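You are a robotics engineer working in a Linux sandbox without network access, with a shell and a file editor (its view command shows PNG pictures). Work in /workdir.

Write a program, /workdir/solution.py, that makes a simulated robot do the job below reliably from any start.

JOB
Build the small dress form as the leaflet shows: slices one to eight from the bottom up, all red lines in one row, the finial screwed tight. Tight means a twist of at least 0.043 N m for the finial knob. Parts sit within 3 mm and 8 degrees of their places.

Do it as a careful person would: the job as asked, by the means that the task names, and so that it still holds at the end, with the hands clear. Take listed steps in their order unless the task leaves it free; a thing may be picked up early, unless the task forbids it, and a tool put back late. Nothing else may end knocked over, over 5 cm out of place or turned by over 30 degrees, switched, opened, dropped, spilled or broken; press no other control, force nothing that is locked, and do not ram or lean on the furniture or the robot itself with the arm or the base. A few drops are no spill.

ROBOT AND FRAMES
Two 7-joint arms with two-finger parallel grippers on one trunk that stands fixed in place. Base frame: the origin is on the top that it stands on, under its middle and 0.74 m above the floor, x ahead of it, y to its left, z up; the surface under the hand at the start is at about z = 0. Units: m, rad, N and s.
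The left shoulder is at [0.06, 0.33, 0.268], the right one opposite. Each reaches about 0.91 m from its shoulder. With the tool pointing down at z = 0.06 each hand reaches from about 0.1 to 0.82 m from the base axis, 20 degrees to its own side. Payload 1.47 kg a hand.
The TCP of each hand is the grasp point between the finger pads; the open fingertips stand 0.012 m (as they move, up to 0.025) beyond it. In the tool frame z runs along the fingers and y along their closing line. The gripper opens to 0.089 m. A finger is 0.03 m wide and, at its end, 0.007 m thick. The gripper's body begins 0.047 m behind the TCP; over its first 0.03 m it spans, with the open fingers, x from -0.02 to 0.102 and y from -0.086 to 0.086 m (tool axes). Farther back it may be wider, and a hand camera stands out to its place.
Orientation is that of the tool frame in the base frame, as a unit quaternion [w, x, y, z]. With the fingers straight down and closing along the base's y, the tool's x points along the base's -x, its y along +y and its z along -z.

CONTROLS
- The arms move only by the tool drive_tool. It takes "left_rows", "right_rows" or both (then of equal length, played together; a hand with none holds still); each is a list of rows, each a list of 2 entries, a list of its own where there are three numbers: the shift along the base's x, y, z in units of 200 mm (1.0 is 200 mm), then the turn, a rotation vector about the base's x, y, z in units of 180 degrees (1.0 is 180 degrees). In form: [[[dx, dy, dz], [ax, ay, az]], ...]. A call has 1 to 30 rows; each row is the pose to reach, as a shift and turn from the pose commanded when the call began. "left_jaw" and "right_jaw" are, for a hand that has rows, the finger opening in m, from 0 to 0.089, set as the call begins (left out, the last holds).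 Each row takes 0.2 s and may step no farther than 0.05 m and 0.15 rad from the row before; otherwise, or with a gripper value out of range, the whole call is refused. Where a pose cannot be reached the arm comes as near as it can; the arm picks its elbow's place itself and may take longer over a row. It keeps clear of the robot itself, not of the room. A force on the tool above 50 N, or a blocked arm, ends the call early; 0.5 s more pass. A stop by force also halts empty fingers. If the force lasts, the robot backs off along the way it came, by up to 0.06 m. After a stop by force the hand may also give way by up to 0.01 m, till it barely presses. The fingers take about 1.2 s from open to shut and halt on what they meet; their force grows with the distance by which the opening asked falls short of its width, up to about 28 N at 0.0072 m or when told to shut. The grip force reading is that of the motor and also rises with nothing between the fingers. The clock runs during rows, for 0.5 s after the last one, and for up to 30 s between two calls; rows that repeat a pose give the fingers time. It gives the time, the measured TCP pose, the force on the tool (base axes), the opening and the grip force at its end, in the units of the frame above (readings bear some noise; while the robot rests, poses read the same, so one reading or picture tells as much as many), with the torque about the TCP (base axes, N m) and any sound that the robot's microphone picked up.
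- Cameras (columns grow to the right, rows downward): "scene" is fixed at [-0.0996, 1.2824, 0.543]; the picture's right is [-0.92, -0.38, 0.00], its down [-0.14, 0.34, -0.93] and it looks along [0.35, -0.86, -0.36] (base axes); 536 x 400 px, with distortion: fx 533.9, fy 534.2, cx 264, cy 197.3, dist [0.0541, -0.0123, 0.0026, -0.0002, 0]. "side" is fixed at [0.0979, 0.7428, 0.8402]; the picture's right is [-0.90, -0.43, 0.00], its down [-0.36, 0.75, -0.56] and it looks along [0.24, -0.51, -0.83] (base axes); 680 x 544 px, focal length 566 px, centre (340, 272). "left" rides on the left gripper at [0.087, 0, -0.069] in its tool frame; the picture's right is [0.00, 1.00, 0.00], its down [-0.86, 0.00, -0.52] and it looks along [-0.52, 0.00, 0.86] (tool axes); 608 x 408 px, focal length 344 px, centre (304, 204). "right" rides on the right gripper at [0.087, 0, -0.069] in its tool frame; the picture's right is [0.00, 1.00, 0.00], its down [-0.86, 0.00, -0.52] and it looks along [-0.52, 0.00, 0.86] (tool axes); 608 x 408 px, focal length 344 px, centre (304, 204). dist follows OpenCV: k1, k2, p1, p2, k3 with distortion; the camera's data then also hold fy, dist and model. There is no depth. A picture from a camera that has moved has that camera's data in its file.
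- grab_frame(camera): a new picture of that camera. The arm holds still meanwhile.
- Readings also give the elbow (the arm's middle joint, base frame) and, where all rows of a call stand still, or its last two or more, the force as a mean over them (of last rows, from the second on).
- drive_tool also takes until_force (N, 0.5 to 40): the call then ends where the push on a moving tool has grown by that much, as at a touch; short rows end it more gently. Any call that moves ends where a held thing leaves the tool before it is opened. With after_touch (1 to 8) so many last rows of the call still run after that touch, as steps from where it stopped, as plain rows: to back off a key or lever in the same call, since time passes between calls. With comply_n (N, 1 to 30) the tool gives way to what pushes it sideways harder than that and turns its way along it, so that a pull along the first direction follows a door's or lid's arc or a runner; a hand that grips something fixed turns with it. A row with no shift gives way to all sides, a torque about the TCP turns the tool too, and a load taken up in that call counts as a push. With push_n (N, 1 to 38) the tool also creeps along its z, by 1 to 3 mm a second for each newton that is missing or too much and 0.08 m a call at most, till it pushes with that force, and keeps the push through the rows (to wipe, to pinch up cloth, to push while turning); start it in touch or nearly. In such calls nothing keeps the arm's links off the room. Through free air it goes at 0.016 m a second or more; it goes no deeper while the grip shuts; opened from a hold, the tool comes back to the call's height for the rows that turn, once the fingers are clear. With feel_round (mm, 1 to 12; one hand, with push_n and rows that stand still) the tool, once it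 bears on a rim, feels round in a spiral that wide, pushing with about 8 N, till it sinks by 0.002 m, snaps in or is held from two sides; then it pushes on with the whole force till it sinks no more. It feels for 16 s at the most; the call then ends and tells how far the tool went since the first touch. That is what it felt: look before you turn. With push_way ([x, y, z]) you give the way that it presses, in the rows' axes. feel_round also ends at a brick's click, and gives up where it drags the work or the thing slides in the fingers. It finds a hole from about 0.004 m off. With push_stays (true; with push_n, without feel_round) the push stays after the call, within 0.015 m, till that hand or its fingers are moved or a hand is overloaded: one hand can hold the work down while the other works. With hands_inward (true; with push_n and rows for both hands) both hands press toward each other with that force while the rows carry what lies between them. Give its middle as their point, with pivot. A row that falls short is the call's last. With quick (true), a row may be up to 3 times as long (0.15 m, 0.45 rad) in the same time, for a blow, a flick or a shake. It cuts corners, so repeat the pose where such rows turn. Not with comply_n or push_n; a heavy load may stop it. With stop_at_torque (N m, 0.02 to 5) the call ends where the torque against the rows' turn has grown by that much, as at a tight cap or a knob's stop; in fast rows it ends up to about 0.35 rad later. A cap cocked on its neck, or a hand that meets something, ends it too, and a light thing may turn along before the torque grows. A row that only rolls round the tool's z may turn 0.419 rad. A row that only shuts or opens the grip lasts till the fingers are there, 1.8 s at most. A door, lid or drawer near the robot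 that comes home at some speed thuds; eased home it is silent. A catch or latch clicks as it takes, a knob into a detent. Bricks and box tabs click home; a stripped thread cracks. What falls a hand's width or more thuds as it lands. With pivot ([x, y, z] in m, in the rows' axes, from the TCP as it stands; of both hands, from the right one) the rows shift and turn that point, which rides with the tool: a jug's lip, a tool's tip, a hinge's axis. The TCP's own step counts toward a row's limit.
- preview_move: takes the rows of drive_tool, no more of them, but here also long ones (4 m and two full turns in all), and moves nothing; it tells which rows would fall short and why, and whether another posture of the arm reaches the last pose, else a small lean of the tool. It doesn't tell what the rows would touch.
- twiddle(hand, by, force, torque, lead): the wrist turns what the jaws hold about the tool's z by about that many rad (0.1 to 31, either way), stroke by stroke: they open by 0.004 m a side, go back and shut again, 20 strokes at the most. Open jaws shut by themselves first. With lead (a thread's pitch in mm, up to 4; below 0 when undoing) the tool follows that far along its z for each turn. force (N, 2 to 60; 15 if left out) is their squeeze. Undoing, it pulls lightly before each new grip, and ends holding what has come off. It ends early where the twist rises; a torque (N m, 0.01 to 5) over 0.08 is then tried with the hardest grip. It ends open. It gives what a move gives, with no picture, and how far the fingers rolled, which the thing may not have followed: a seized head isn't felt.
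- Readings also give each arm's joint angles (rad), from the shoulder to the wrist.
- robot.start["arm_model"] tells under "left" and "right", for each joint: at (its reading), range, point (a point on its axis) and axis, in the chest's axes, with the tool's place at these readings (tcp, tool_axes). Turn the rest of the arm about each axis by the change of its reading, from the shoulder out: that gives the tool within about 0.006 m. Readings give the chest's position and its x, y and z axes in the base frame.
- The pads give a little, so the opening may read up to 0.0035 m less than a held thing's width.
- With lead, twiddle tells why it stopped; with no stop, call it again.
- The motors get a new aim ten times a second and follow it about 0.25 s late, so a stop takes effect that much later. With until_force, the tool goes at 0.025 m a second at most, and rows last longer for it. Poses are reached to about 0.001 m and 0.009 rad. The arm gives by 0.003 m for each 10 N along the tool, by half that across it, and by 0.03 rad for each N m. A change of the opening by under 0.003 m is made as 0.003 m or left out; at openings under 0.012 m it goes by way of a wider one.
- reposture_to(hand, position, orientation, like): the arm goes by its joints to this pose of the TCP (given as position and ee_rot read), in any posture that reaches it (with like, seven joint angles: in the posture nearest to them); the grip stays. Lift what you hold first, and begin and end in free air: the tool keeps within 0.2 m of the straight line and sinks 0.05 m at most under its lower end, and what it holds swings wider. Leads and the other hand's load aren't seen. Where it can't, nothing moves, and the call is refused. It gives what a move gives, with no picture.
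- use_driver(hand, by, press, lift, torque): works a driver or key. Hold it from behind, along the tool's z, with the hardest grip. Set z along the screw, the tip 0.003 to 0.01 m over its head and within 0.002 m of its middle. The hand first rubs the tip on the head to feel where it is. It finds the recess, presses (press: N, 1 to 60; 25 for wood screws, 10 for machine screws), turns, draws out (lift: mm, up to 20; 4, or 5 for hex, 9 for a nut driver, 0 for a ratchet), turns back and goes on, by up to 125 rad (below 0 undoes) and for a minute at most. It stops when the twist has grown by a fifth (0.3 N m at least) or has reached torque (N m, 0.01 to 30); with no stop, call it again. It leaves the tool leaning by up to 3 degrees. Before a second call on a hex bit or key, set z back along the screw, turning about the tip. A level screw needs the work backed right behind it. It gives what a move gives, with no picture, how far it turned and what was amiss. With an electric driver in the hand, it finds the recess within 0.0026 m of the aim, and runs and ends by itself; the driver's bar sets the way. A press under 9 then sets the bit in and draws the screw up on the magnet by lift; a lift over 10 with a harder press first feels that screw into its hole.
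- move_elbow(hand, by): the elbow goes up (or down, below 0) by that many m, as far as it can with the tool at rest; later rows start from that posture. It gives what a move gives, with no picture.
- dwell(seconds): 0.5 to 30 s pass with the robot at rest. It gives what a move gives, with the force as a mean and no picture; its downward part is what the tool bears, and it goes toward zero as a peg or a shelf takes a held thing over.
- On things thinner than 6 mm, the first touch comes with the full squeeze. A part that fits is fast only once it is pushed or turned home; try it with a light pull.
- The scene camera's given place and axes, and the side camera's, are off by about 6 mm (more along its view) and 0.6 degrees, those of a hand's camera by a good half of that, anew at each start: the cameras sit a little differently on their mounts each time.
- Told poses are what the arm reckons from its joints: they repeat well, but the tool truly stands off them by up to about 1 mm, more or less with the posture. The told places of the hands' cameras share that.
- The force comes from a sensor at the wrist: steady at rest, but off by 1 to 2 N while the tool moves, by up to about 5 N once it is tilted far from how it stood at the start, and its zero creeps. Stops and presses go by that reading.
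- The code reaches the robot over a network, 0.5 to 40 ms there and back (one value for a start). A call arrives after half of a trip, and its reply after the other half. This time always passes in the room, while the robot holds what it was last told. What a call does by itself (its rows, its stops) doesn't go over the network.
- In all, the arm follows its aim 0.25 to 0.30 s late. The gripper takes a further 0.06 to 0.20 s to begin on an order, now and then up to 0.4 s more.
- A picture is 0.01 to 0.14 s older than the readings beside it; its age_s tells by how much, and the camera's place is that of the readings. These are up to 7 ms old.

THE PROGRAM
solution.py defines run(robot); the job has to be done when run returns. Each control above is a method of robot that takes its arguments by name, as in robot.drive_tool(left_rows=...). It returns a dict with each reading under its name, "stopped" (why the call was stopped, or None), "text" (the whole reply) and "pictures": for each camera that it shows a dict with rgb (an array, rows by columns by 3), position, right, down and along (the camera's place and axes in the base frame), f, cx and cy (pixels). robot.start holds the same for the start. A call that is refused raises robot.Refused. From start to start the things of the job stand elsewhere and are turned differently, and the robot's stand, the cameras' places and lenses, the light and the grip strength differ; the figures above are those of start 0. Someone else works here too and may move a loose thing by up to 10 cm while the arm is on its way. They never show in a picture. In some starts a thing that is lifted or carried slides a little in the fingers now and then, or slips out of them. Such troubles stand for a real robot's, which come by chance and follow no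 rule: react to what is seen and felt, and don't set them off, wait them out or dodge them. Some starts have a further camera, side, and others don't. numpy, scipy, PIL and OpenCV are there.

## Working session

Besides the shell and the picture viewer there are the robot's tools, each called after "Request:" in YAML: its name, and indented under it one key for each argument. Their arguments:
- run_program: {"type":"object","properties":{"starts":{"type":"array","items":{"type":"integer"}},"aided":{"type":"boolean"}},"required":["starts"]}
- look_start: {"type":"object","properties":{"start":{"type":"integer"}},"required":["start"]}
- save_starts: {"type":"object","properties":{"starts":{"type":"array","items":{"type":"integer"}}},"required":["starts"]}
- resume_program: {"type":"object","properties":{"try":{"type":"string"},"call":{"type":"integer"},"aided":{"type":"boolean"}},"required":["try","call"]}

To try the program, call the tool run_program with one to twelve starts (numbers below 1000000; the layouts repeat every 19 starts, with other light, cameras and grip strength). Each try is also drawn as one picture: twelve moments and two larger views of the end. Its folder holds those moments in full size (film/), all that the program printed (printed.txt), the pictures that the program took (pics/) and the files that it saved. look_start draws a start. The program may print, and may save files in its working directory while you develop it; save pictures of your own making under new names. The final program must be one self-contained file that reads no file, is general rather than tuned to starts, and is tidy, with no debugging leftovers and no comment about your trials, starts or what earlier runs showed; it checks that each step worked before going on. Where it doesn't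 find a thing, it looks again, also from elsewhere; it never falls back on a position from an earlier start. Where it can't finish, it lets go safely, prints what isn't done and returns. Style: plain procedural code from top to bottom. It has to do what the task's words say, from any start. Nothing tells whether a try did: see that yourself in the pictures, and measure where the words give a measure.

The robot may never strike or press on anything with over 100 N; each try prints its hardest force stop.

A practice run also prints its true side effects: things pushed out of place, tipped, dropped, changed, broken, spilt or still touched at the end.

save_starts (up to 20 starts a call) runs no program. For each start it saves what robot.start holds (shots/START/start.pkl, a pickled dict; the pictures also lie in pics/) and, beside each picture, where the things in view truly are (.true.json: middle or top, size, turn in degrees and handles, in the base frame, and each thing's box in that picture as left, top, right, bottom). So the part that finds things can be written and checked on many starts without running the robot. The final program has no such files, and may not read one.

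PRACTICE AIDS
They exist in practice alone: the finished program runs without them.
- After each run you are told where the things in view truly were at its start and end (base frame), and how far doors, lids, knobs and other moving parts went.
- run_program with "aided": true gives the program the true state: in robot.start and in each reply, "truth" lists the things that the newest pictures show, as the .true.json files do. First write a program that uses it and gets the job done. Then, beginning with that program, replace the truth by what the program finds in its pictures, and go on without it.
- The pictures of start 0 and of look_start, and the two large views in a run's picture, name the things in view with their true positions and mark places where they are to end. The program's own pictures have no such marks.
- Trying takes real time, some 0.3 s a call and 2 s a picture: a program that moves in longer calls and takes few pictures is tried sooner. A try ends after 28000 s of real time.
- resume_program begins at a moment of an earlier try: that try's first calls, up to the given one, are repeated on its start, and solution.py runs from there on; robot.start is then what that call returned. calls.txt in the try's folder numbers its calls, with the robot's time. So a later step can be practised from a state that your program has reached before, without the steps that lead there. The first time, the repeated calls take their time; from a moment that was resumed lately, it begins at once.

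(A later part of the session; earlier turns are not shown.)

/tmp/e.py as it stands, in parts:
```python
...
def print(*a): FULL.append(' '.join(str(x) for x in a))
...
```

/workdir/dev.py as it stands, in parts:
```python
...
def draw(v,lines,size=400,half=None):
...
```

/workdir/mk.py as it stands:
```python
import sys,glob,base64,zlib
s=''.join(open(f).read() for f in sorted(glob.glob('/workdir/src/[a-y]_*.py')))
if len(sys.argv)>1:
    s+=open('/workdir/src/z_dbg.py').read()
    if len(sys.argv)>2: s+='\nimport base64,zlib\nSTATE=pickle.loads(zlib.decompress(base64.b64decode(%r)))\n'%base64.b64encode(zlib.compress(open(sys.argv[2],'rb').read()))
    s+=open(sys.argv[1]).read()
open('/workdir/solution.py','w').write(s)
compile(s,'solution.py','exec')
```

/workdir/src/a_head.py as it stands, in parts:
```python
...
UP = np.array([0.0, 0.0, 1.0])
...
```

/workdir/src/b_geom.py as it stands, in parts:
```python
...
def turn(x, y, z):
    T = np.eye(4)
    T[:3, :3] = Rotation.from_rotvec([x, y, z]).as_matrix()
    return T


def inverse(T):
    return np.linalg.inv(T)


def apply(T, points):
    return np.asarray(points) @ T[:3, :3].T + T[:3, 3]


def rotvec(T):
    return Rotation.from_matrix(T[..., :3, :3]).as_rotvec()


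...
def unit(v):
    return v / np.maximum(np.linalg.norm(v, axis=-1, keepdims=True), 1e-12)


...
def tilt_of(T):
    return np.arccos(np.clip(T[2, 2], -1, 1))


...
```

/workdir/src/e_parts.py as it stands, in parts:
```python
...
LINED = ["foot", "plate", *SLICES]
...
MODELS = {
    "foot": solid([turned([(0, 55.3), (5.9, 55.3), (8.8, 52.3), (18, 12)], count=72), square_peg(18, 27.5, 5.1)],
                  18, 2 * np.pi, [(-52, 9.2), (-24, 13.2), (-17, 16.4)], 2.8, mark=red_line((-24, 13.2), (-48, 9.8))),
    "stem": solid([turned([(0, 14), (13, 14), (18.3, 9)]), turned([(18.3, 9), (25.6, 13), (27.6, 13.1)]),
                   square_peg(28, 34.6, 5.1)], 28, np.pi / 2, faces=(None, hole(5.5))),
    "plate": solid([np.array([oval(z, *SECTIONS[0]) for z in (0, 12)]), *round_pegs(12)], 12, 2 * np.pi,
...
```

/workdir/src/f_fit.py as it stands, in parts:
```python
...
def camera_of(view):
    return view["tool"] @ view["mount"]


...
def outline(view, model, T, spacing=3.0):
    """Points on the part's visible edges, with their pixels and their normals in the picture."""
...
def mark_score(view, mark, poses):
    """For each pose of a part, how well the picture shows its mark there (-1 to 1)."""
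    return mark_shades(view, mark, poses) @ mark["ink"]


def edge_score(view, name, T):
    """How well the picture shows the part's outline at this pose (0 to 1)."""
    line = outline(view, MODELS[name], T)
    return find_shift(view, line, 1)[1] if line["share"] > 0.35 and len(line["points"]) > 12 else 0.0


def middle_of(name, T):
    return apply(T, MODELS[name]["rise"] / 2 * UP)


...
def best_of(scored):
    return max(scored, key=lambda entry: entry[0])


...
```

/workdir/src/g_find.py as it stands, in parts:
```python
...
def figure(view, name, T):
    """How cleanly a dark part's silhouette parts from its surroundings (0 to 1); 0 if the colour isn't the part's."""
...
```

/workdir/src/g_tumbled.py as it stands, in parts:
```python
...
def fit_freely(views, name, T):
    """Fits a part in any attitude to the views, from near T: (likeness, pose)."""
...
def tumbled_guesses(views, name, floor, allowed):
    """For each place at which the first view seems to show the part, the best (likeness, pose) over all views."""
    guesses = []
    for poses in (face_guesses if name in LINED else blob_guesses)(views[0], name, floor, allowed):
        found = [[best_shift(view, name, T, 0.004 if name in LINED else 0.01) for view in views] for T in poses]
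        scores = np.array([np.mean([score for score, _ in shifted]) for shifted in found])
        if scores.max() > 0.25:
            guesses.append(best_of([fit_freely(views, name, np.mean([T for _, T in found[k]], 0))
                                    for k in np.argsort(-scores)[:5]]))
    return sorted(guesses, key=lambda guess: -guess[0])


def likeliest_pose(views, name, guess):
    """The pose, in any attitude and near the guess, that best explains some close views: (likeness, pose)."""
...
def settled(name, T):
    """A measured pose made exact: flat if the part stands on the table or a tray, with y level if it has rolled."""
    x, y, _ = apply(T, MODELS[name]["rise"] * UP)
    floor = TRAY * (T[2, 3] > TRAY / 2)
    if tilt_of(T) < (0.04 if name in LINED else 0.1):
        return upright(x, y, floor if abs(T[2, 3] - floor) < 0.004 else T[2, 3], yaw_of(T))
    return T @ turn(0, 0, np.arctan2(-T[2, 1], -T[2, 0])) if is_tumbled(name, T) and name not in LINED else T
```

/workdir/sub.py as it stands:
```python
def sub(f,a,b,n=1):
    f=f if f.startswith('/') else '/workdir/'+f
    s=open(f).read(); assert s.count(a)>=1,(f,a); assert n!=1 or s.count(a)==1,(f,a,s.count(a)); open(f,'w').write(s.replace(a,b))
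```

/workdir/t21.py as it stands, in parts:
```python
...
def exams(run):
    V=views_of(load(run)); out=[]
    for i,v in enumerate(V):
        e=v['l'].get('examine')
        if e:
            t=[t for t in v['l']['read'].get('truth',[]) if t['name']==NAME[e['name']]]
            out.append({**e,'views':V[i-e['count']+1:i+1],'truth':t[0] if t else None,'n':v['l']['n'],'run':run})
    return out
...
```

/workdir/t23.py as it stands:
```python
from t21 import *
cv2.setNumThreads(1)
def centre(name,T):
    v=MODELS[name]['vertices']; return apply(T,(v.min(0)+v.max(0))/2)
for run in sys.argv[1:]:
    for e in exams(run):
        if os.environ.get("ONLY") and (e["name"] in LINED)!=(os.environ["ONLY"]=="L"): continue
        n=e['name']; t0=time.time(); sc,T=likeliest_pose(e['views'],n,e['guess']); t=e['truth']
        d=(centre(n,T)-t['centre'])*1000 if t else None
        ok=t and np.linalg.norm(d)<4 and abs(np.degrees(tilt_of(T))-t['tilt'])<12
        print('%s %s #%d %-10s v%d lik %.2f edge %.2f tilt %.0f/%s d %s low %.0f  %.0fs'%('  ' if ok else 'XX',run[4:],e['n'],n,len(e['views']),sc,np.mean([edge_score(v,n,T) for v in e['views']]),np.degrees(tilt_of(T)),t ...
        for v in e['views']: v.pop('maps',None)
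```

Request:
run_program:
  starts: [2,8,11,13]
  aided: true

```text
start 2: the program ran to its end; ended at 989 s after 608 calls; force stops 0; side effects: none; picture: runs/027_start2/film.png
truly, at the start (base frame, m): dress form foot middle [0.378, 0.207, 0.015], turned 119.0 degrees; turned stem middle [0.162, 0.05, 0.018], turned 171.0 degrees; oval plate middle [0.272, 0.373, 0.016], turned -90.0 degrees; thigh slice middle [0.359, 0.047, 0.019], turned -86.0 degrees; hip slice middle [0.445, 0.497, 0.019], turned -97.0 degrees; high hip slice middle [0.384, -0.078, 0.019], turned 144.0 degrees; waist slice middle [0.356, 0.373, 0.019], turned -93.0 degrees; midriff slice middle [0.275, -0.002, 0.019], turned 127.0 degrees; bust slice middle [0.153, 0.46, 0.013], turned 119.0 degrees; chest slice middle [0.438, 0.047, 0.019], turned -88.0 degrees; shoulder slice middle [0.346, 0.508, 0.019], turned 95.0 degrees; neck block middle [0.458, 0.398, 0.018], turned -50.0 degrees; finial knob middle [0.311, -0.129, 0.017], turned 114.0 degrees; slice tray middle [0.357, 0.435, 0.005], turned -90.0 degrees; dress form leaflet middle [0.622, 0.242, 0.133], turned -90.0 degrees; stem tray middle [0.357, -0.015, 0.005], turned -90.0 degrees
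truly, at the end (base frame, m): dress form foot middle [0.378, 0.207, 0.015], turned 119.0 degrees; turned stem middle [0.173, 0.55, 0.018], turned 85.0 degrees; oval plate middle [0.432, 0.397, 0.016], turned 146.0 degrees; thigh slice middle [0.299, -0.101, 0.019], turned -173.0 degrees; hip slice middle [0.446, 0.497, 0.019], turned -98.0 degrees; high hip slice middle [0.385, -0.077, 0.019], turned 144.0 degrees; waist slice middle [0.356, 0.373, 0.019], turned -93.0 degrees; midriff slice middle [0.4, -0.205, 0.013], turned 143.0 degrees; bust slice middle [0.279, 0.381, 0.019], turned 43.0 degrees; chest slice middle [0.439, 0.047, 0.019], turned -88.0 degrees; shoulder slice middle [0.35, 0.513, 0.019], turned 101.0 degrees; neck block middle [0.282, 0.494, 0.018], turned -175.0 degrees; finial knob middle [0.435, -0.273, 0.011], turned -71.0 degrees; stem tray middle [0.357, -0.015, 0.005], turned -90.0 degrees; yellow t-shirt middle [0.341, 0.757, 0.032], its own corners (two of the hem, then the upper outer ends) [[0.336, 0.836, 0.001], [0.345, 0.764, 0.001], [0.243, 0.708, 0.001], [0.418, 0.812, 0.001]], the middle of its top edge [0.318, 0.673, 0.005], 20% lying open; slice tray middle [0.357, 0.435, 0.005], turned -90.0 degrees
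stem #83 [#95 ex1 t93/94 d[-1  1 -1]] [#120 ex1 t0/0 d[-1  0 -1]] OK
finial #133 [#142 ex1 t51/135 d[-1 -1  1]] [#168 ex1 t178/180 d[ 0  0 -2]] [#192 ex1 t36/134 d[ 0 -1  1]] [#216 ex1 t36/134 d[ 1 -1  1]] [#243 ex1 t178/180 d[ 0  0 -1]] [#268 ex1 t44/134 d[-1  1  1]] [#296 ex1 t178/180 d[-1  1 -1]]
neck block #326 [#335 ex1 t143/143 d[-1  0 -1]] [#360 ex1 t93/94 d[ 0  0 -1]] [#385 ex1 t0/0 d[-1  0  0]] OK
plate #397 [#406 ex1 t10/9 d[-1  1 -1]] [#432 ex1 t0/0 d[ 0  0 -1]] OK
slice 5 #446 [#455 ex1 t45/45 d[ 0  0 -1]] [#481 ex1 t0/0 d[ 0  1 -1]] OK
#573 t934 grasp left slice 6 -> None
slice 6 #495 [#558 ex1 t83/83 d[ 0  0 -1]] [#582 ex1 t0/0 d[ 0  1 -1]] OK
slice 1 #596 [#606 ex1 t0/0 d[-1  0 -1]] OK

start 8: the program ran to its end; ended at 733 s after 477 calls; force stops 0; side effects: none; picture: runs/027_start8/film.png
truly, at the start (base frame, m): dress form foot middle [0.364, -0.036, 0.015], turned -110.0 degrees; turned stem middle [0.16, -0.137, 0.018], turned -117.0 degrees; oval plate middle [0.271, 0.122, 0.016], turned -88.0 degrees; thigh slice middle [0.359, -0.203, 0.019], turned -86.0 degrees; hip slice middle [0.439, 0.253, 0.019], turned -95.0 degrees; high hip slice middle [0.444, -0.327, 0.019], turned -81.0 degrees; waist slice middle [0.356, 0.126, 0.019], turned -91.0 degrees; midriff slice middle [0.354, -0.327, 0.019], turned -84.0 degrees; bust slice middle [0.26, 0.247, 0.019], turned -97.0 degrees; chest slice middle [0.457, -0.182, 0.019], turned 95.0 degrees; shoulder slice middle [0.35, 0.25, 0.019], turned -80.0 degrees; neck block middle [0.466, 0.156, 0.018], turned 28.0 degrees; finial knob middle [0.462, -0.41, 0.011], turned 10.0 degrees; stem tray middle [0.357, -0.265, 0.005], turned -90.0 degrees; slice tray middle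 [0.354, 0.188, 0.005], turned -88.0 degrees; dress form leaflet middle [0.63, -0.044, 0.133], turned -89.0 degrees
truly, at the end (base frame, m): dress form foot middle [0.364, -0.036, 0.015], turned -110.0 degrees; turned stem middle [0.396, -0.476, 0.018], turned 123.0 degrees; oval plate middle [0.386, 0.184, 0.016], turned 19.0 degrees; thigh slice middle [0.359, -0.203, 0.019], turned -86.0 degrees; hip slice middle [0.439, 0.253, 0.019], turned -95.0 degrees; high hip slice middle [0.445, -0.327, 0.019], turned -81.0 degrees; waist slice middle [0.509, -0.069, 0.013], turned -89.0 degrees; midriff slice middle [0.363, -0.333, 0.019], turned -102.0 degrees; bust slice middle [0.207, -0.011, 0.013], turned -34.0 degrees; chest slice middle [0.457, -0.182, 0.019], turned 95.0 degrees; shoulder slice middle [0.244, 0.085, 0.023], turned -68.0 degrees; neck block middle [0.292, -0.286, 0.018], turned 58.0 degrees; finial knob middle [0.546, -0.426, 0.011], turned 114.0 degrees; slice tray middle [0.354, 0.188, 0.005], turned -88.0 degrees; stem tray middle [0.357, -0.265, 0.005], turned -90.0 degrees; dress form leaflet middle [0.63, -0.044, 0.133], turned -89.0 degrees
stem #85 [#94 ex1 t133/135 d[ 0  0 -1]] [#119 ex1 t93/94 d[1 0 0]] [#144 ex1 t0/0 d[ 0  0 -1]] OK
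finial #158 [#167 ex1 t139/138 d[ 1  1 -1]] [#192 ex1 t77/78 d[1 1 0]] [#219 ex1 t0/0 d[ 0  0 -1]] OK
neck block #232 [#241 ex1 t143/143 d[ 0  0 -1]] [#268 ex1 t94/94 d[ 0  0 -1]] [#292 ex1 t94/94 d[ 0  0 -2]] [#325 ex2 t95/94 d[ 0  0 -1]] [#351 ex1 t0/0 d[0 0 0]] OK
plate #366 [#375 ex1 t0/0 d[-1 -1 -1]] OK
slice 6 #387 [#400 ex1 t26/26 d[0 1 0]] [#428 ex1 t0/0 d[ 0  0 -1]] OK
slice 4 #442 [#453 ex1 t0/0 d[ 0  0 -1]] OK
slice 8 #466 [#475 ex1 t0/0 d[ 0  0 -5]] OK

start 11: the program ran to its end; ended at 873 s after 538 calls; force stops 0; side effects: none; picture: runs/027_start11/film.png
truly, at the start (base frame, m): dress form foot middle [0.33, 0.102, 0.015], turned -100.0 degrees; turned stem middle [0.255, -0.055, 0.024], turned -90.0 degrees; oval plate middle [0.272, 0.273, 0.016], turned -90.0 degrees; thigh slice middle [0.34, -0.082, 0.019], turned -104.0 degrees; hip slice middle [0.445, 0.397, 0.019], turned -97.0 degrees; high hip slice middle [0.429, -0.179, 0.019], turned -81.0 degrees; waist slice middle [0.356, 0.273, 0.019], turned -93.0 degrees; midriff slice middle [0.338, -0.179, 0.019], turned -84.0 degrees; bust slice middle [0.183, 0.389, 0.013], turned -20.0 degrees; chest slice middle [0.423, -0.055, 0.019], turned -88.0 degrees; shoulder slice middle [0.356, 0.397, 0.019], turned -82.0 degrees; neck block middle [0.43, 0.279, 0.018], turned 66.0 degrees; finial knob middle [0.23, -0.165, 0.017], turned -117.0 degrees; dress form leaflet middle [0.618, 0.129, 0.133], turned -92.0 degrees; stem tray middle [0.341, -0.117, 0.005], turned -90.0 degrees; slice tray middle [0.357, 0.335, 0.005], turned -90.0 degrees
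truly, at the end (base frame, m): dress form foot middle [0.33, 0.102, 0.015], turned -100.0 degrees; turned stem middle [0.26, -0.04, 0.024], turned -68.0 degrees; oval plate middle [0.417, 0.289, 0.016], turned -172.0 degrees; thigh slice middle [0.34, -0.082, 0.019], turned -104.0 degrees; hip slice middle [0.445, 0.397, 0.019], turned -97.0 degrees; high hip slice middle [0.178, 0.096, 0.013], turned 71.0 degrees; waist slice middle [0.556, 0.456, 0.013], turned 147.0 degrees; midriff slice middle [0.374, -0.177, 0.019], turned -158.0 degrees; bust slice middle [0.183, 0.389, 0.013], turned -20.0 degrees; chest slice middle [0.424, -0.055, 0.019], turned -87.0 degrees; shoulder slice middle [0.356, 0.396, 0.019], turned 66.0 degrees; neck block middle [0.286, 0.331, 0.018], turned 73.0 degrees; finial knob middle [0.419, -0.321, 0.011], turned 167.0 degrees; slice tray middle [0.357, 0.335, 0.005], turned -90.0 degrees; yellow t-shirt middle [0.341, 0.657, 0.032], its own corners (two of the hem, then the upper outer ends) [[0.337, 0.736, 0.001], [0.345, 0.664, 0.001], [0.243, 0.608, 0.001], [0.418, 0.712, 0.001]], the middle of its top edge [0.318, 0.573, 0.005], 20% lying open; stem tray middle [0.341, -0.117, 0.005], turned -90.0 degrees
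stem #90 [#149 ex4 t88/94 d[-1 -1 -1]] [#174 ex1 t0/0 d[ 0  0 -1]] OK
finial #187 [#196 ex1 t24/79 d[ 0  0 -1]] [#221 ex1 t56/90 d[0 0 0]] [#247 ex1 t0/0 d[-1  0  0]] OK
#286 t445 make_room neck block -> True
#308 t480 put_down left neck block -> None
neck block #260 [#269 ex1 t67/67 d[0 0 0]] ROOM [#296 ex1 t144/143 d[ 1  1 -1]] [#319 ex1 t0/0 d[0 0 0]] OK
plate #331 [#340 ex1 t16/16 d[ 0  0 -1]] [#366 ex1 t0/0 d[ 1  0 -1]] OK
#416 t661 hand_over right slice 3 -> (left,[0.000 0.001 0.044 y-90 t179])
slice 3 #379 [#390 ex1 t179/180 d[0 0 1]] [#432 ex1 t0/0 d[ 0  0 -1]] OK
slice 5 #444 [#464 ex2 t18/18 d[0 0 0]] [#489 ex1 t0/0 d[ 0  0 -1]] OK
slice 8 #503 [#512 ex1 t11/11 d[ 0  1 -2]] [#537 ex1 t0/0 d[ 0  0 -1]] OK

start 13: the program ran to its end; ended at 1192 s after 761 calls; force stops 0; side effects: form neck on the floor; picture: runs/027_start13/film.png
truly, at the start (base frame, m): dress form foot middle [0.351, 0.014, 0.015], turned -15.0 degrees; turned stem middle [0.145, -0.104, 0.018], turned 161.0 degrees; oval plate middle [0.266, 0.173, 0.016], turned -88.0 degrees; thigh slice middle [0.376, -0.184, 0.019], turned -91.0 degrees; hip slice middle [0.436, 0.301, 0.019], turned -95.0 degrees; high hip slice middle [0.449, -0.283, 0.019], turned 161.0 degrees; waist slice middle [0.37, 0.166, 0.019], turned 170.0 degrees; midriff slice middle [0.343, -0.279, 0.019], turned 115.0 degrees; bust slice middle [0.184, 0.286, 0.013], turned 74.0 degrees; chest slice middle [0.455, -0.192, 0.019], turned -93.0 degrees; shoulder slice middle [0.347, 0.299, 0.019], turned -80.0 degrees; neck block middle [0.437, 0.178, 0.018], turned -89.0 degrees; finial knob middle [0.278, -0.232, 0.017], turned 123.0 degrees; stem tray middle [0.368, -0.246, 0.005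], turned -95.0 degrees; dress form leaflet middle [0.626, 0.009, 0.133], turned -90.0 degrees; slice tray middle [0.35, 0.237, 0.005], turned -89.0 degrees
truly, at the end (base frame, m): dress form foot middle [0.351, 0.014, 0.015], turned -15.0 degrees; turned stem middle [0.481, -0.059, 0.018], turned 126.0 degrees; oval plate middle [0.298, 0.218, 0.016], turned -31.0 degrees; thigh slice middle [0.425, -0.054, 0.013], turned -9.0 degrees; hip slice middle [0.204, 0.048, 0.013], turned -106.0 degrees; high hip slice middle [0.429, -0.314, 0.019], turned 117.0 degrees; waist slice middle [0.37, 0.166, 0.019], turned 170.0 degrees; midriff slice middle [0.343, -0.279, 0.019], turned 115.0 degrees; bust slice middle [0.184, 0.286, 0.013], turned 74.0 degrees; chest slice middle [0.455, -0.192, 0.019], turned -93.0 degrees; shoulder slice middle [0.347, 0.299, 0.019], turned -80.0 degrees; neck block middle [-0.726, 0.334, -0.727], turned -38.0 degrees; finial knob middle [0.295, -0.168, 0.017], turned -4.0 degrees; dress form leaflet middle [0.626, 0.009, 0.133], turned -90.0 degrees; stem tray middle [0.368, -0.246, 0.005], turned -95.0 degrees; yellow t-shirt middle [0.341, 0.557, 0.032], its own corners (two of the hem, then the upper outer ends) [[0.337, 0.636, 0.001], [0.345, 0.564, 0.001], [0.243, 0.508, 0.001], [0.418, 0.612, 0.001]], the middle of its top edge [0.318, 0.473, 0.005], 20% lying open
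stem #88 [#97 ex1 t0/0 d[ 0  0 -1]] OK
finial #110 [#119 ex1 t76/78 d[ 0 -1  0]] [#144 ex1 t0/0 d[ 0  0 -1]] OK
#590 t913 find_part neck block -> False
neck block #157 LOST ex43 ([-0.726, 0.334, -0.727], 94)
plate #604 [#613 ex1 t12/11 d[ 0 -1  0]] [#638 ex1 t0/0 d[ 1  1 -1]] OK
slice 3 #651 [#660 ex1 t28/28 d[ 0 -1 -1]] [#686 ex1 t0/0 d[ 1  0 -1]] OK
slice 2 #699 [#710 ex1 t3/3 d[0 0 0]] [#739 ex1 t0/0 d[ 0  0 -1]] OK
slice 1 #752 [#761 ex1 t0/0 d[ 1  0 -1]] OK
```

```bash
cd /workdir && export OMP_NUM_THREADS=1 OPENBLAS_NUM_THREADS=1 && cat > t26.py <<'EOF'
from t21 import *
ims=[]
for arg in sys.argv[1:]:
    run,ns=arg.split(':'); ns=[int(n) for n in ns.split(',')]
    for e in exams(run):
        if e['n'] in ns:
            name=e['name']; V=e['views']; place=middle_of(name,e['guess']); t=e['truth']
            sc,T=likeliest_pose(V,name,e['guess'])
            # best fit at the true tilt
            fits=[]
            for b in np.arange(16)*np.pi/8:
                R=turn(0,0,b)@turn(0,np.radians(t['tilt']),0); R[:3,3]=np.array(t['centre'])-R[:3,:3]@(MODELS[name]['rise']/2*UP)
                fits.append(fit_freely(V,name,R))
            s2,T2=best_of([f for f in fits if abs(np.degrees(tilt_of(f[1]))-t['tilt'])<15] or fits)
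            def parts(T): return [(round(float(edge_score(v,name,T)),2),round(float(figure(v,name,T)),2),round(float(mark_score(v,MODELS[name]['faces'][1],T[None])[0]),2),round(float(unit(apply(inverse(T),camera_of(v)[:3,3]))[2]),1)) for v in V]
            print(run,e['n'],'found %.2f t%.0f'%(sc,np.degrees(tilt_of(T))),parts(T),'\n      true %.2f t%.0f'%(s2,np.degrees(tilt_of(T2))),parts(T2))
            for v in (V+V)[:3]:
                ims.append(draw(v,[outline(v,MODELS[name],T2,4)],260,half=40).copy())
mos(ims,6,'v/a.png')
EOF
python3 t26.py 027_start2:142,192,216,268 027_start11:196,221
```

```text
027_start2 142 found 1.53 t51 [(0.62, 0.93, -0.21, 0.6), (0.57, 0.93, 0.35, 0.4), (0.65, 0.87, 0.42, 0.8)] 
      true 1.57 t134 [(0.61, 0.93, 0.71, -0.6), (0.52, 0.95, 0.86, -0.4), (0.6, 0.87, 0.93, -0.8)]
027_start2 192 found 1.51 t36 [(0.67, 0.83, -0.19, 0.8), (0.7, 0.81, 0.76, 1.0), (0.72, 0.8, 0.27, 0.8)] 
      true 1.60 t134 [(0.67, 0.84, 0.99, -0.7), (0.65, 0.83, 0.99, -1.0), (0.6, 0.82, 0.96, -0.7)]
027_start2 216 found 1.48 t36 [(0.66, 0.83, -0.91, 0.9), (0.67, 0.74, 0.32, 0.8), (0.73, 0.81, 0.89, 1.0)] 
      true 1.54 t136 [(0.6, 0.85, 0.97, -0.7), (0.64, 0.73, 0.99, -0.7), (0.63, 0.79, 1.0, -1.0)]
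027_start2 268 found 1.50 t44 [(0.64, 0.94, -0.26, 0.7), (0.6, 0.77, -0.35, 0.3), (0.65, 0.91, 0.04, 0.6)] 
      true 1.58 t136 [(0.6, 0.98, 0.98, -0.6), (0.57, 0.83, -0.27, -0.1), (0.6, 0.93, 0.87, -0.5)]
027_start11 196 found 1.46 t24 [(0.55, 0.88, -0.29, 0.9), (0.6, 0.88, -0.19, 0.8), (0.63, 0.86, -0.18, 1.0)] 
      true 1.51 t79 [(0.64, 0.87, -0.15, 0.2), (0.59, 0.91, -0.22, 0.6), (0.67, 0.85, 0.06, 0.1)]
027_start11 221 found 1.46 t56 [(0.58, 0.85, -0.51, 0.6), (0.62, 0.88, -0.34, 0.9), (0.59, 0.85, 0.24, 0.4)] 
      true 1.51 t88 [(0.67, 0.92, -0.03, 0.1), (0.63, 0.86, 0.31, 0.4), (0.53, 0.92, 0.04, -0.2)]
```

View /workdir/v/a.png

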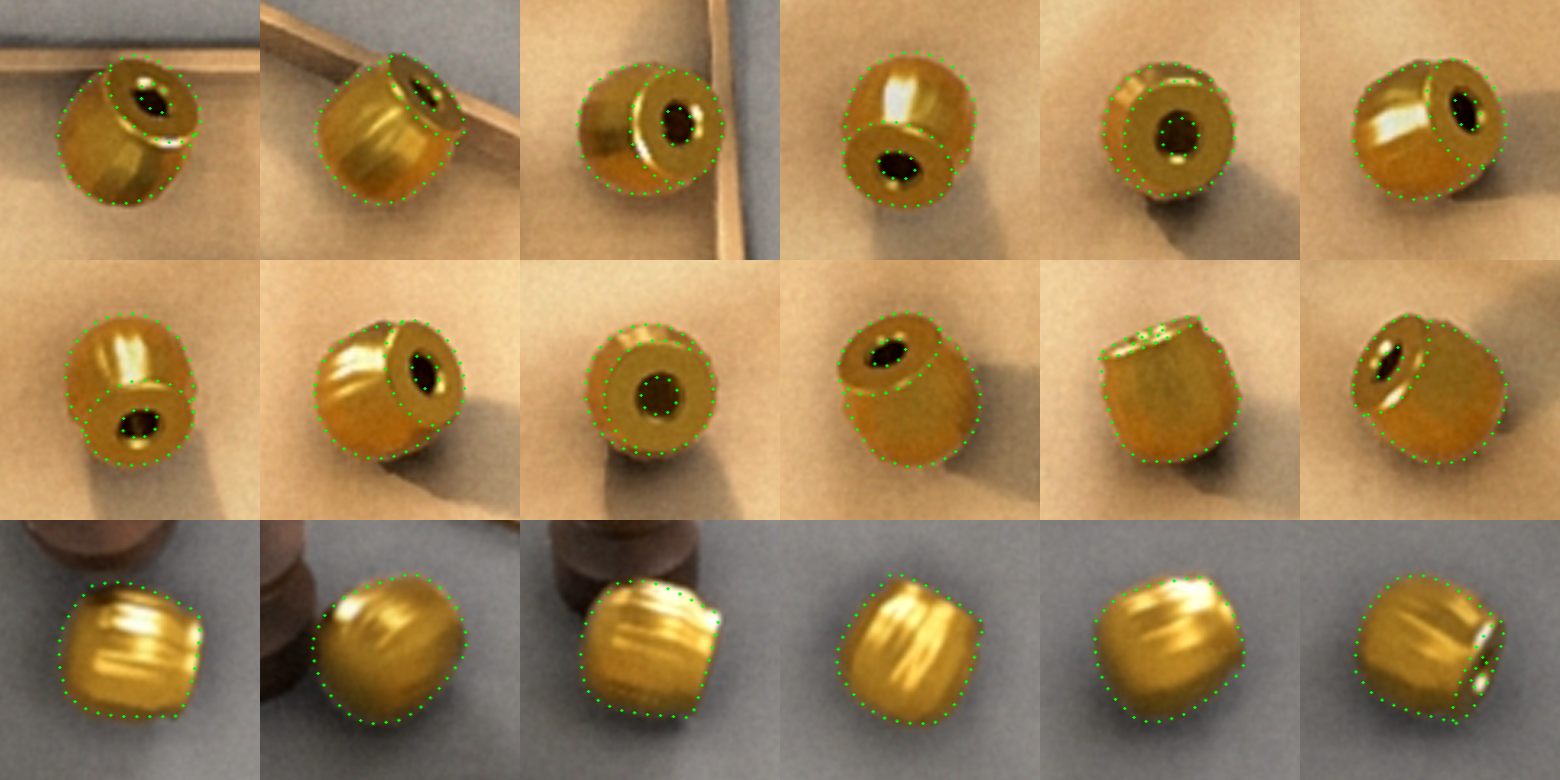

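```bash
cd /workdir && export OMP_NUM_THREADS=1 OPENBLAS_NUM_THREADS=1 && python3 - <<'EOF'
from sub import sub
sub('src/g_tumbled.py','''        if scores.max() > 0.25:
            guesses.append(best_of([fit_freely(views, name, np.mean([T for _, T in found[k]], 0))
                                    for k in np.argsort(-scores)[:5]]))
''','''        starts = []
        for k in np.argsort(-scores)[:np.sum(scores > max(0.25, 0.7 * scores.max()))]:
            if len(starts) < 10 and all(np.linalg.norm(rotvec(inverse(T) @ poses[k])) > 0.45 for T in starts):
                starts.append(np.mean([T for _, T in found[k]], 0))
        guesses += [best_of([fit_freely(views, name, T) for T in starts])] if starts else []
''')
EOF
(python3 t23.py 027_start2 027_start8 025_start0 > /tmp/a.txt 2>&1; echo done >> /tmp/a.txt) &
cd /workdir; python3 t23.py 027_start11 026_start0 > /tmp/b.txt 2>&1; sleep 5; wc -l /tmp/a.txt /tmp/b.txt
```

```text
   64 /tmp/a.txt
   68 /tmp/b.txt
  132 total
```

```bash
cd /workdir && cat /tmp/a.txt /tmp/b.txt | grep -c -v XX; cat /tmp/a.txt /tmp/b.txt | grep XX | awk '$0 ~ /lik (1\.|0\.9)/' | cut -c1-110; echo; cat /tmp/a.txt /tmp/b.txt | grep -v XX | grep stem | cut -c1-100; tail -1 /tmp/a.txt
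```

```text
97
XX start2 #142 finial     v3 lik 1.52 edge 0.62 tilt 40/135 d [-1  0  1] low -2  2s
XX start8 #314 neck block v1 lik 0.95 edge 0.37 tilt 96/94 d [-191 -221    2] low 2  0s
XX start0 #314 finial     v3 lik 1.37 edge 0.52 tilt 27/78 d [0 1 0] low 3  3s
XX start11 #196 finial     v3 lik 1.46 edge 0.59 tilt 24/79 d [ 0  0 -1] low 3  2s
XX start11 #221 finial     v3 lik 1.46 edge 0.58 tilt 24/90 d [0 0 0] low 4  2s
XX start0 #426 plate      v3 lik 1.17 edge 0.38 tilt 168/0 d [-238   39    3] low 1  7s
XX start0 #572 slice 5    v3 lik 0.93 edge 0.24 tilt 128/73 d [ 3 -3 13] low 12  2s
XX start0 #587 slice 5    v3 lik 0.91 edge 0.27 tilt 125/73 d [206 346   9] low 6  11s

   start2 #95 stem       v3 lik 1.23 edge 0.55 tilt 93/94 d [-1  1 -1] low -0  7s
   start2 #120 stem       v3 lik 1.62 edge 0.66 tilt 0/0 d [-1  0 -1] low -1  7s
   start8 #94 stem       v3 lik 1.50 edge 0.64 tilt 133/135 d [ 0  0 -1] low -1  7s
   start8 #119 stem       v3 lik 1.45 edge 0.53 tilt 93/94 d [1 0 0] low 5  7s
   start8 #144 stem       v3 lik 1.53 edge 0.59 tilt 1/0 d [ 0  0 -1] low -0  6s
   start0 #104 stem       v3 lik 1.18 edge 0.50 tilt 93/94 d [ 1 -1 -1] low -0  7s
   start0 #128 stem       v3 lik 1.21 edge 0.49 tilt 94/94 d [ 0  0 -1] low 5  7s
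   start0 #155 stem       v3 lik 1.39 edge 0.57 tilt 0/0 d [ 0  0 -1] low -0  7s
   start0 #183 stem       v3 lik 1.33 edge 0.57 tilt 94/94 d [0 0 0] low -1  8s
   start0 #208 stem       v3 lik 1.32 edge 0.59 tilt 0/0 d [ 0  0 -1] low -0  7s
   start11 #149 stem       v3 lik 1.34 edge 0.45 tilt 88/94 d [-1 -1 -1] low -2  8s
   start11 #174 stem       v3 lik 1.51 edge 0.55 tilt 1/0 d [ 0  0 -1] low 6  9s
done
```

```bash
cd /workdir && export OMP_NUM_THREADS=1 OPENBLAS_NUM_THREADS=1 && python3 - <<'EOF'
from sub import sub
sub('src/g_tumbled.py','''            if len(starts) < 10 and all(''','''            if len(starts) < (8 if MODELS[name]["period"] else 40) and all(''')
sub('t23.py','''        n=e['name'];''','''        if os.environ.get("NAME") and e["name"]!=os.environ["NAME"]: continue
        n=e['name'];''')
EOF
(NAME=finial python3 t23.py 027_start2 027_start8 025_start0 025_start2 025_start5 026_start2> /tmp/a.txt 2>&1; echo done >> /tmp/a.txt) &
cd /workdir; NAME=finial python3 t23.py 027_start11 026_start0 026_start8 026_start5 027_start13 > /tmp/b.txt 2>&1; wait; cat /tmp/a.txt /tmp/b.txt | cut -c1-100
```

```text
   start2 #142 finial     v3 lik 1.60 edge 0.59 tilt 137/135 d [ 0  1 -1] low -1  5s
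   start2 #168 finial     v3 lik 1.73 edge 0.64 tilt 179/180 d [ 0  1 -2] low 5  5s
   start2 #192 finial     v3 lik 1.60 edge 0.64 tilt 136/134 d [-1  0 -1] low -1  5s
   start2 #216 finial     v3 lik 1.55 edge 0.61 tilt 137/134 d [-1  0 -1] low -2  4s
   start2 #243 finial     v3 lik 1.48 edge 0.65 tilt 178/180 d [ 0  0 -1] low -1  5s
   start2 #268 finial     v3 lik 1.58 edge 0.60 tilt 138/134 d [0 0 0] low -1  4s
   start2 #296 finial     v3 lik 1.52 edge 0.66 tilt 178/180 d [-1  1 -1] low -0  5s
   start8 #167 finial     v3 lik 1.49 edge 0.59 tilt 140/138 d [ 1  1 -1] low 5  5s
   start8 #192 finial     v3 lik 1.49 edge 0.63 tilt 77/78 d [1 1 0] low -0  4s
   start8 #219 finial     v3 lik 1.49 edge 0.65 tilt 8/0 d [ 0  0 -1] low -1  5s
   start0 #229 finial     v3 lik 1.41 edge 0.61 tilt 72/77 d [0 0 0] low 5  3s
   start0 #249 finial     v3 lik 1.45 edge 0.55 tilt 75/78 d [ 0  0 -1] low 5  5s
   start0 #267 finial     v3 lik 1.48 edge 0.60 tilt 74/78 d [-1  0  0] low 5  5s
   start0 #291 finial     v3 lik 1.56 edge 0.64 tilt 75/78 d [-1  0  0] low 5  3s
XX start0 #314 finial     v3 lik 1.37 edge 0.52 tilt 27/78 d [0 1 0] low 3  7s
   start2 #182 finial     v3 lik 1.44 edge 0.59 tilt 79/79 d [ 0  0 -2] low 4  5s
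   start2 #200 finial     v3 lik 1.46 edge 0.60 tilt 77/79 d [0 0 0] low 6  5s
   start2 #224 finial     v3 lik 1.55 edge 0.69 tilt 73/79 d [-1  0 -1] low -1  5s
   start2 #249 finial     v3 lik 1.66 edge 0.70 tilt 2/0 d [-1  1 -1] low 5  5s
   start5 #395 finial     v3 lik 1.39 edge 0.62 tilt 78/78 d [ 1  1 -1] low -1  5s
   start5 #414 finial     v3 lik 1.41 edge 0.62 tilt 77/78 d [ 1  0 -1] low -1  6s
   start5 #433 finial     v3 lik 1.40 edge 0.62 tilt 78/79 d [ 1  0 -1] low -1  5s
   start5 #455 finial     v3 lik 1.42 edge 0.63 tilt 79/79 d [ 0  0 -2] low -2  5s
   start5 #483 finial     v3 lik 1.34 edge 0.60 tilt 81/79 d [0 0 0] low 0  5s
   start2 #277 finial     v3 lik 1.66 edge 0.64 tilt 136/134 d [ 0  1 -1] low -2  5s
   start2 #303 finial     v3 lik 1.62 edge 0.65 tilt 137/134 d [ 0  1 -1] low -2  5s
   start2 #329 finial     v3 lik 1.45 edge 0.67 tilt 72/79 d [0 0 0] low -1  4s
   start2 #354 finial     v3 lik 1.47 edge 0.63 tilt 8/0 d [0 0 0] low -1  5s
   start2 #379 finial     v3 lik 1.53 edge 0.65 tilt 4/0 d [0 0 0] low -0  5s
done
XX start11 #196 finial     v3 lik 1.46 edge 0.59 tilt 24/79 d [ 0  0 -1] low 3  5s
   start11 #221 finial     v3 lik 1.51 edge 0.62 tilt 87/90 d [ 0 -1 -1] low 5  5s
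   start11 #247 finial     v3 lik 1.49 edge 0.62 tilt 1/0 d [ 0  0 -1] low -0  5s
   start0 #97 finial     v3 lik 1.58 edge 0.59 tilt 136/134 d [0 0 0] low 5  5s
   start0 #122 finial     v3 lik 1.64 edge 0.64 tilt 137/134 d [ 0  0 -1] low 4  5s
   start0 #147 finial     v3 lik 1.63 edge 0.68 tilt 80/79 d [0 1 0] low 6  5s
   start0 #173 finial     v3 lik 1.56 edge 0.62 tilt 6/0 d [-1  1 -1] low -1  5s
   start8 #478 finial     v3 lik 1.54 edge 0.61 tilt 133/134 d [ 0  1 -1] low 4  5s
   start8 #504 finial     v3 lik 1.48 edge 0.63 tilt 78/79 d [0 1 0] low 0  5s
   start8 #530 finial     v3 lik 1.49 edge 0.61 tilt 1/0 d [0 0 0] low 0  5s
   start8 #558 finial     v3 lik 1.51 edge 0.65 tilt 4/0 d [ 0  1 -1] low -1  5s
   start5 #149 finial     v3 lik 1.56 edge 0.65 tilt 78/78 d [0 0 0] low 6  5s
   start5 #176 finial     v3 lik 1.43 edge 0.64 tilt 1/0 d [0 1 0] low 0  5s
   start13 #119 finial     v3 lik 1.47 edge 0.64 tilt 76/78 d [ 0 -1  0] low -0  5s
   start13 #144 finial     v3 lik 1.58 edge 0.70 tilt 3/0 d [ 0  0 -1] low 6  5s
```

```bash
cd /workdir && python3 - <<'EOF'
from sub import sub
sub('src/g_tumbled.py','(0.04 if name in LINED else 0.1)','(0.04 if name in LINED else 0.17)')
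EOF
python3 mk.py ex11.py
```

```text
(no output)
```

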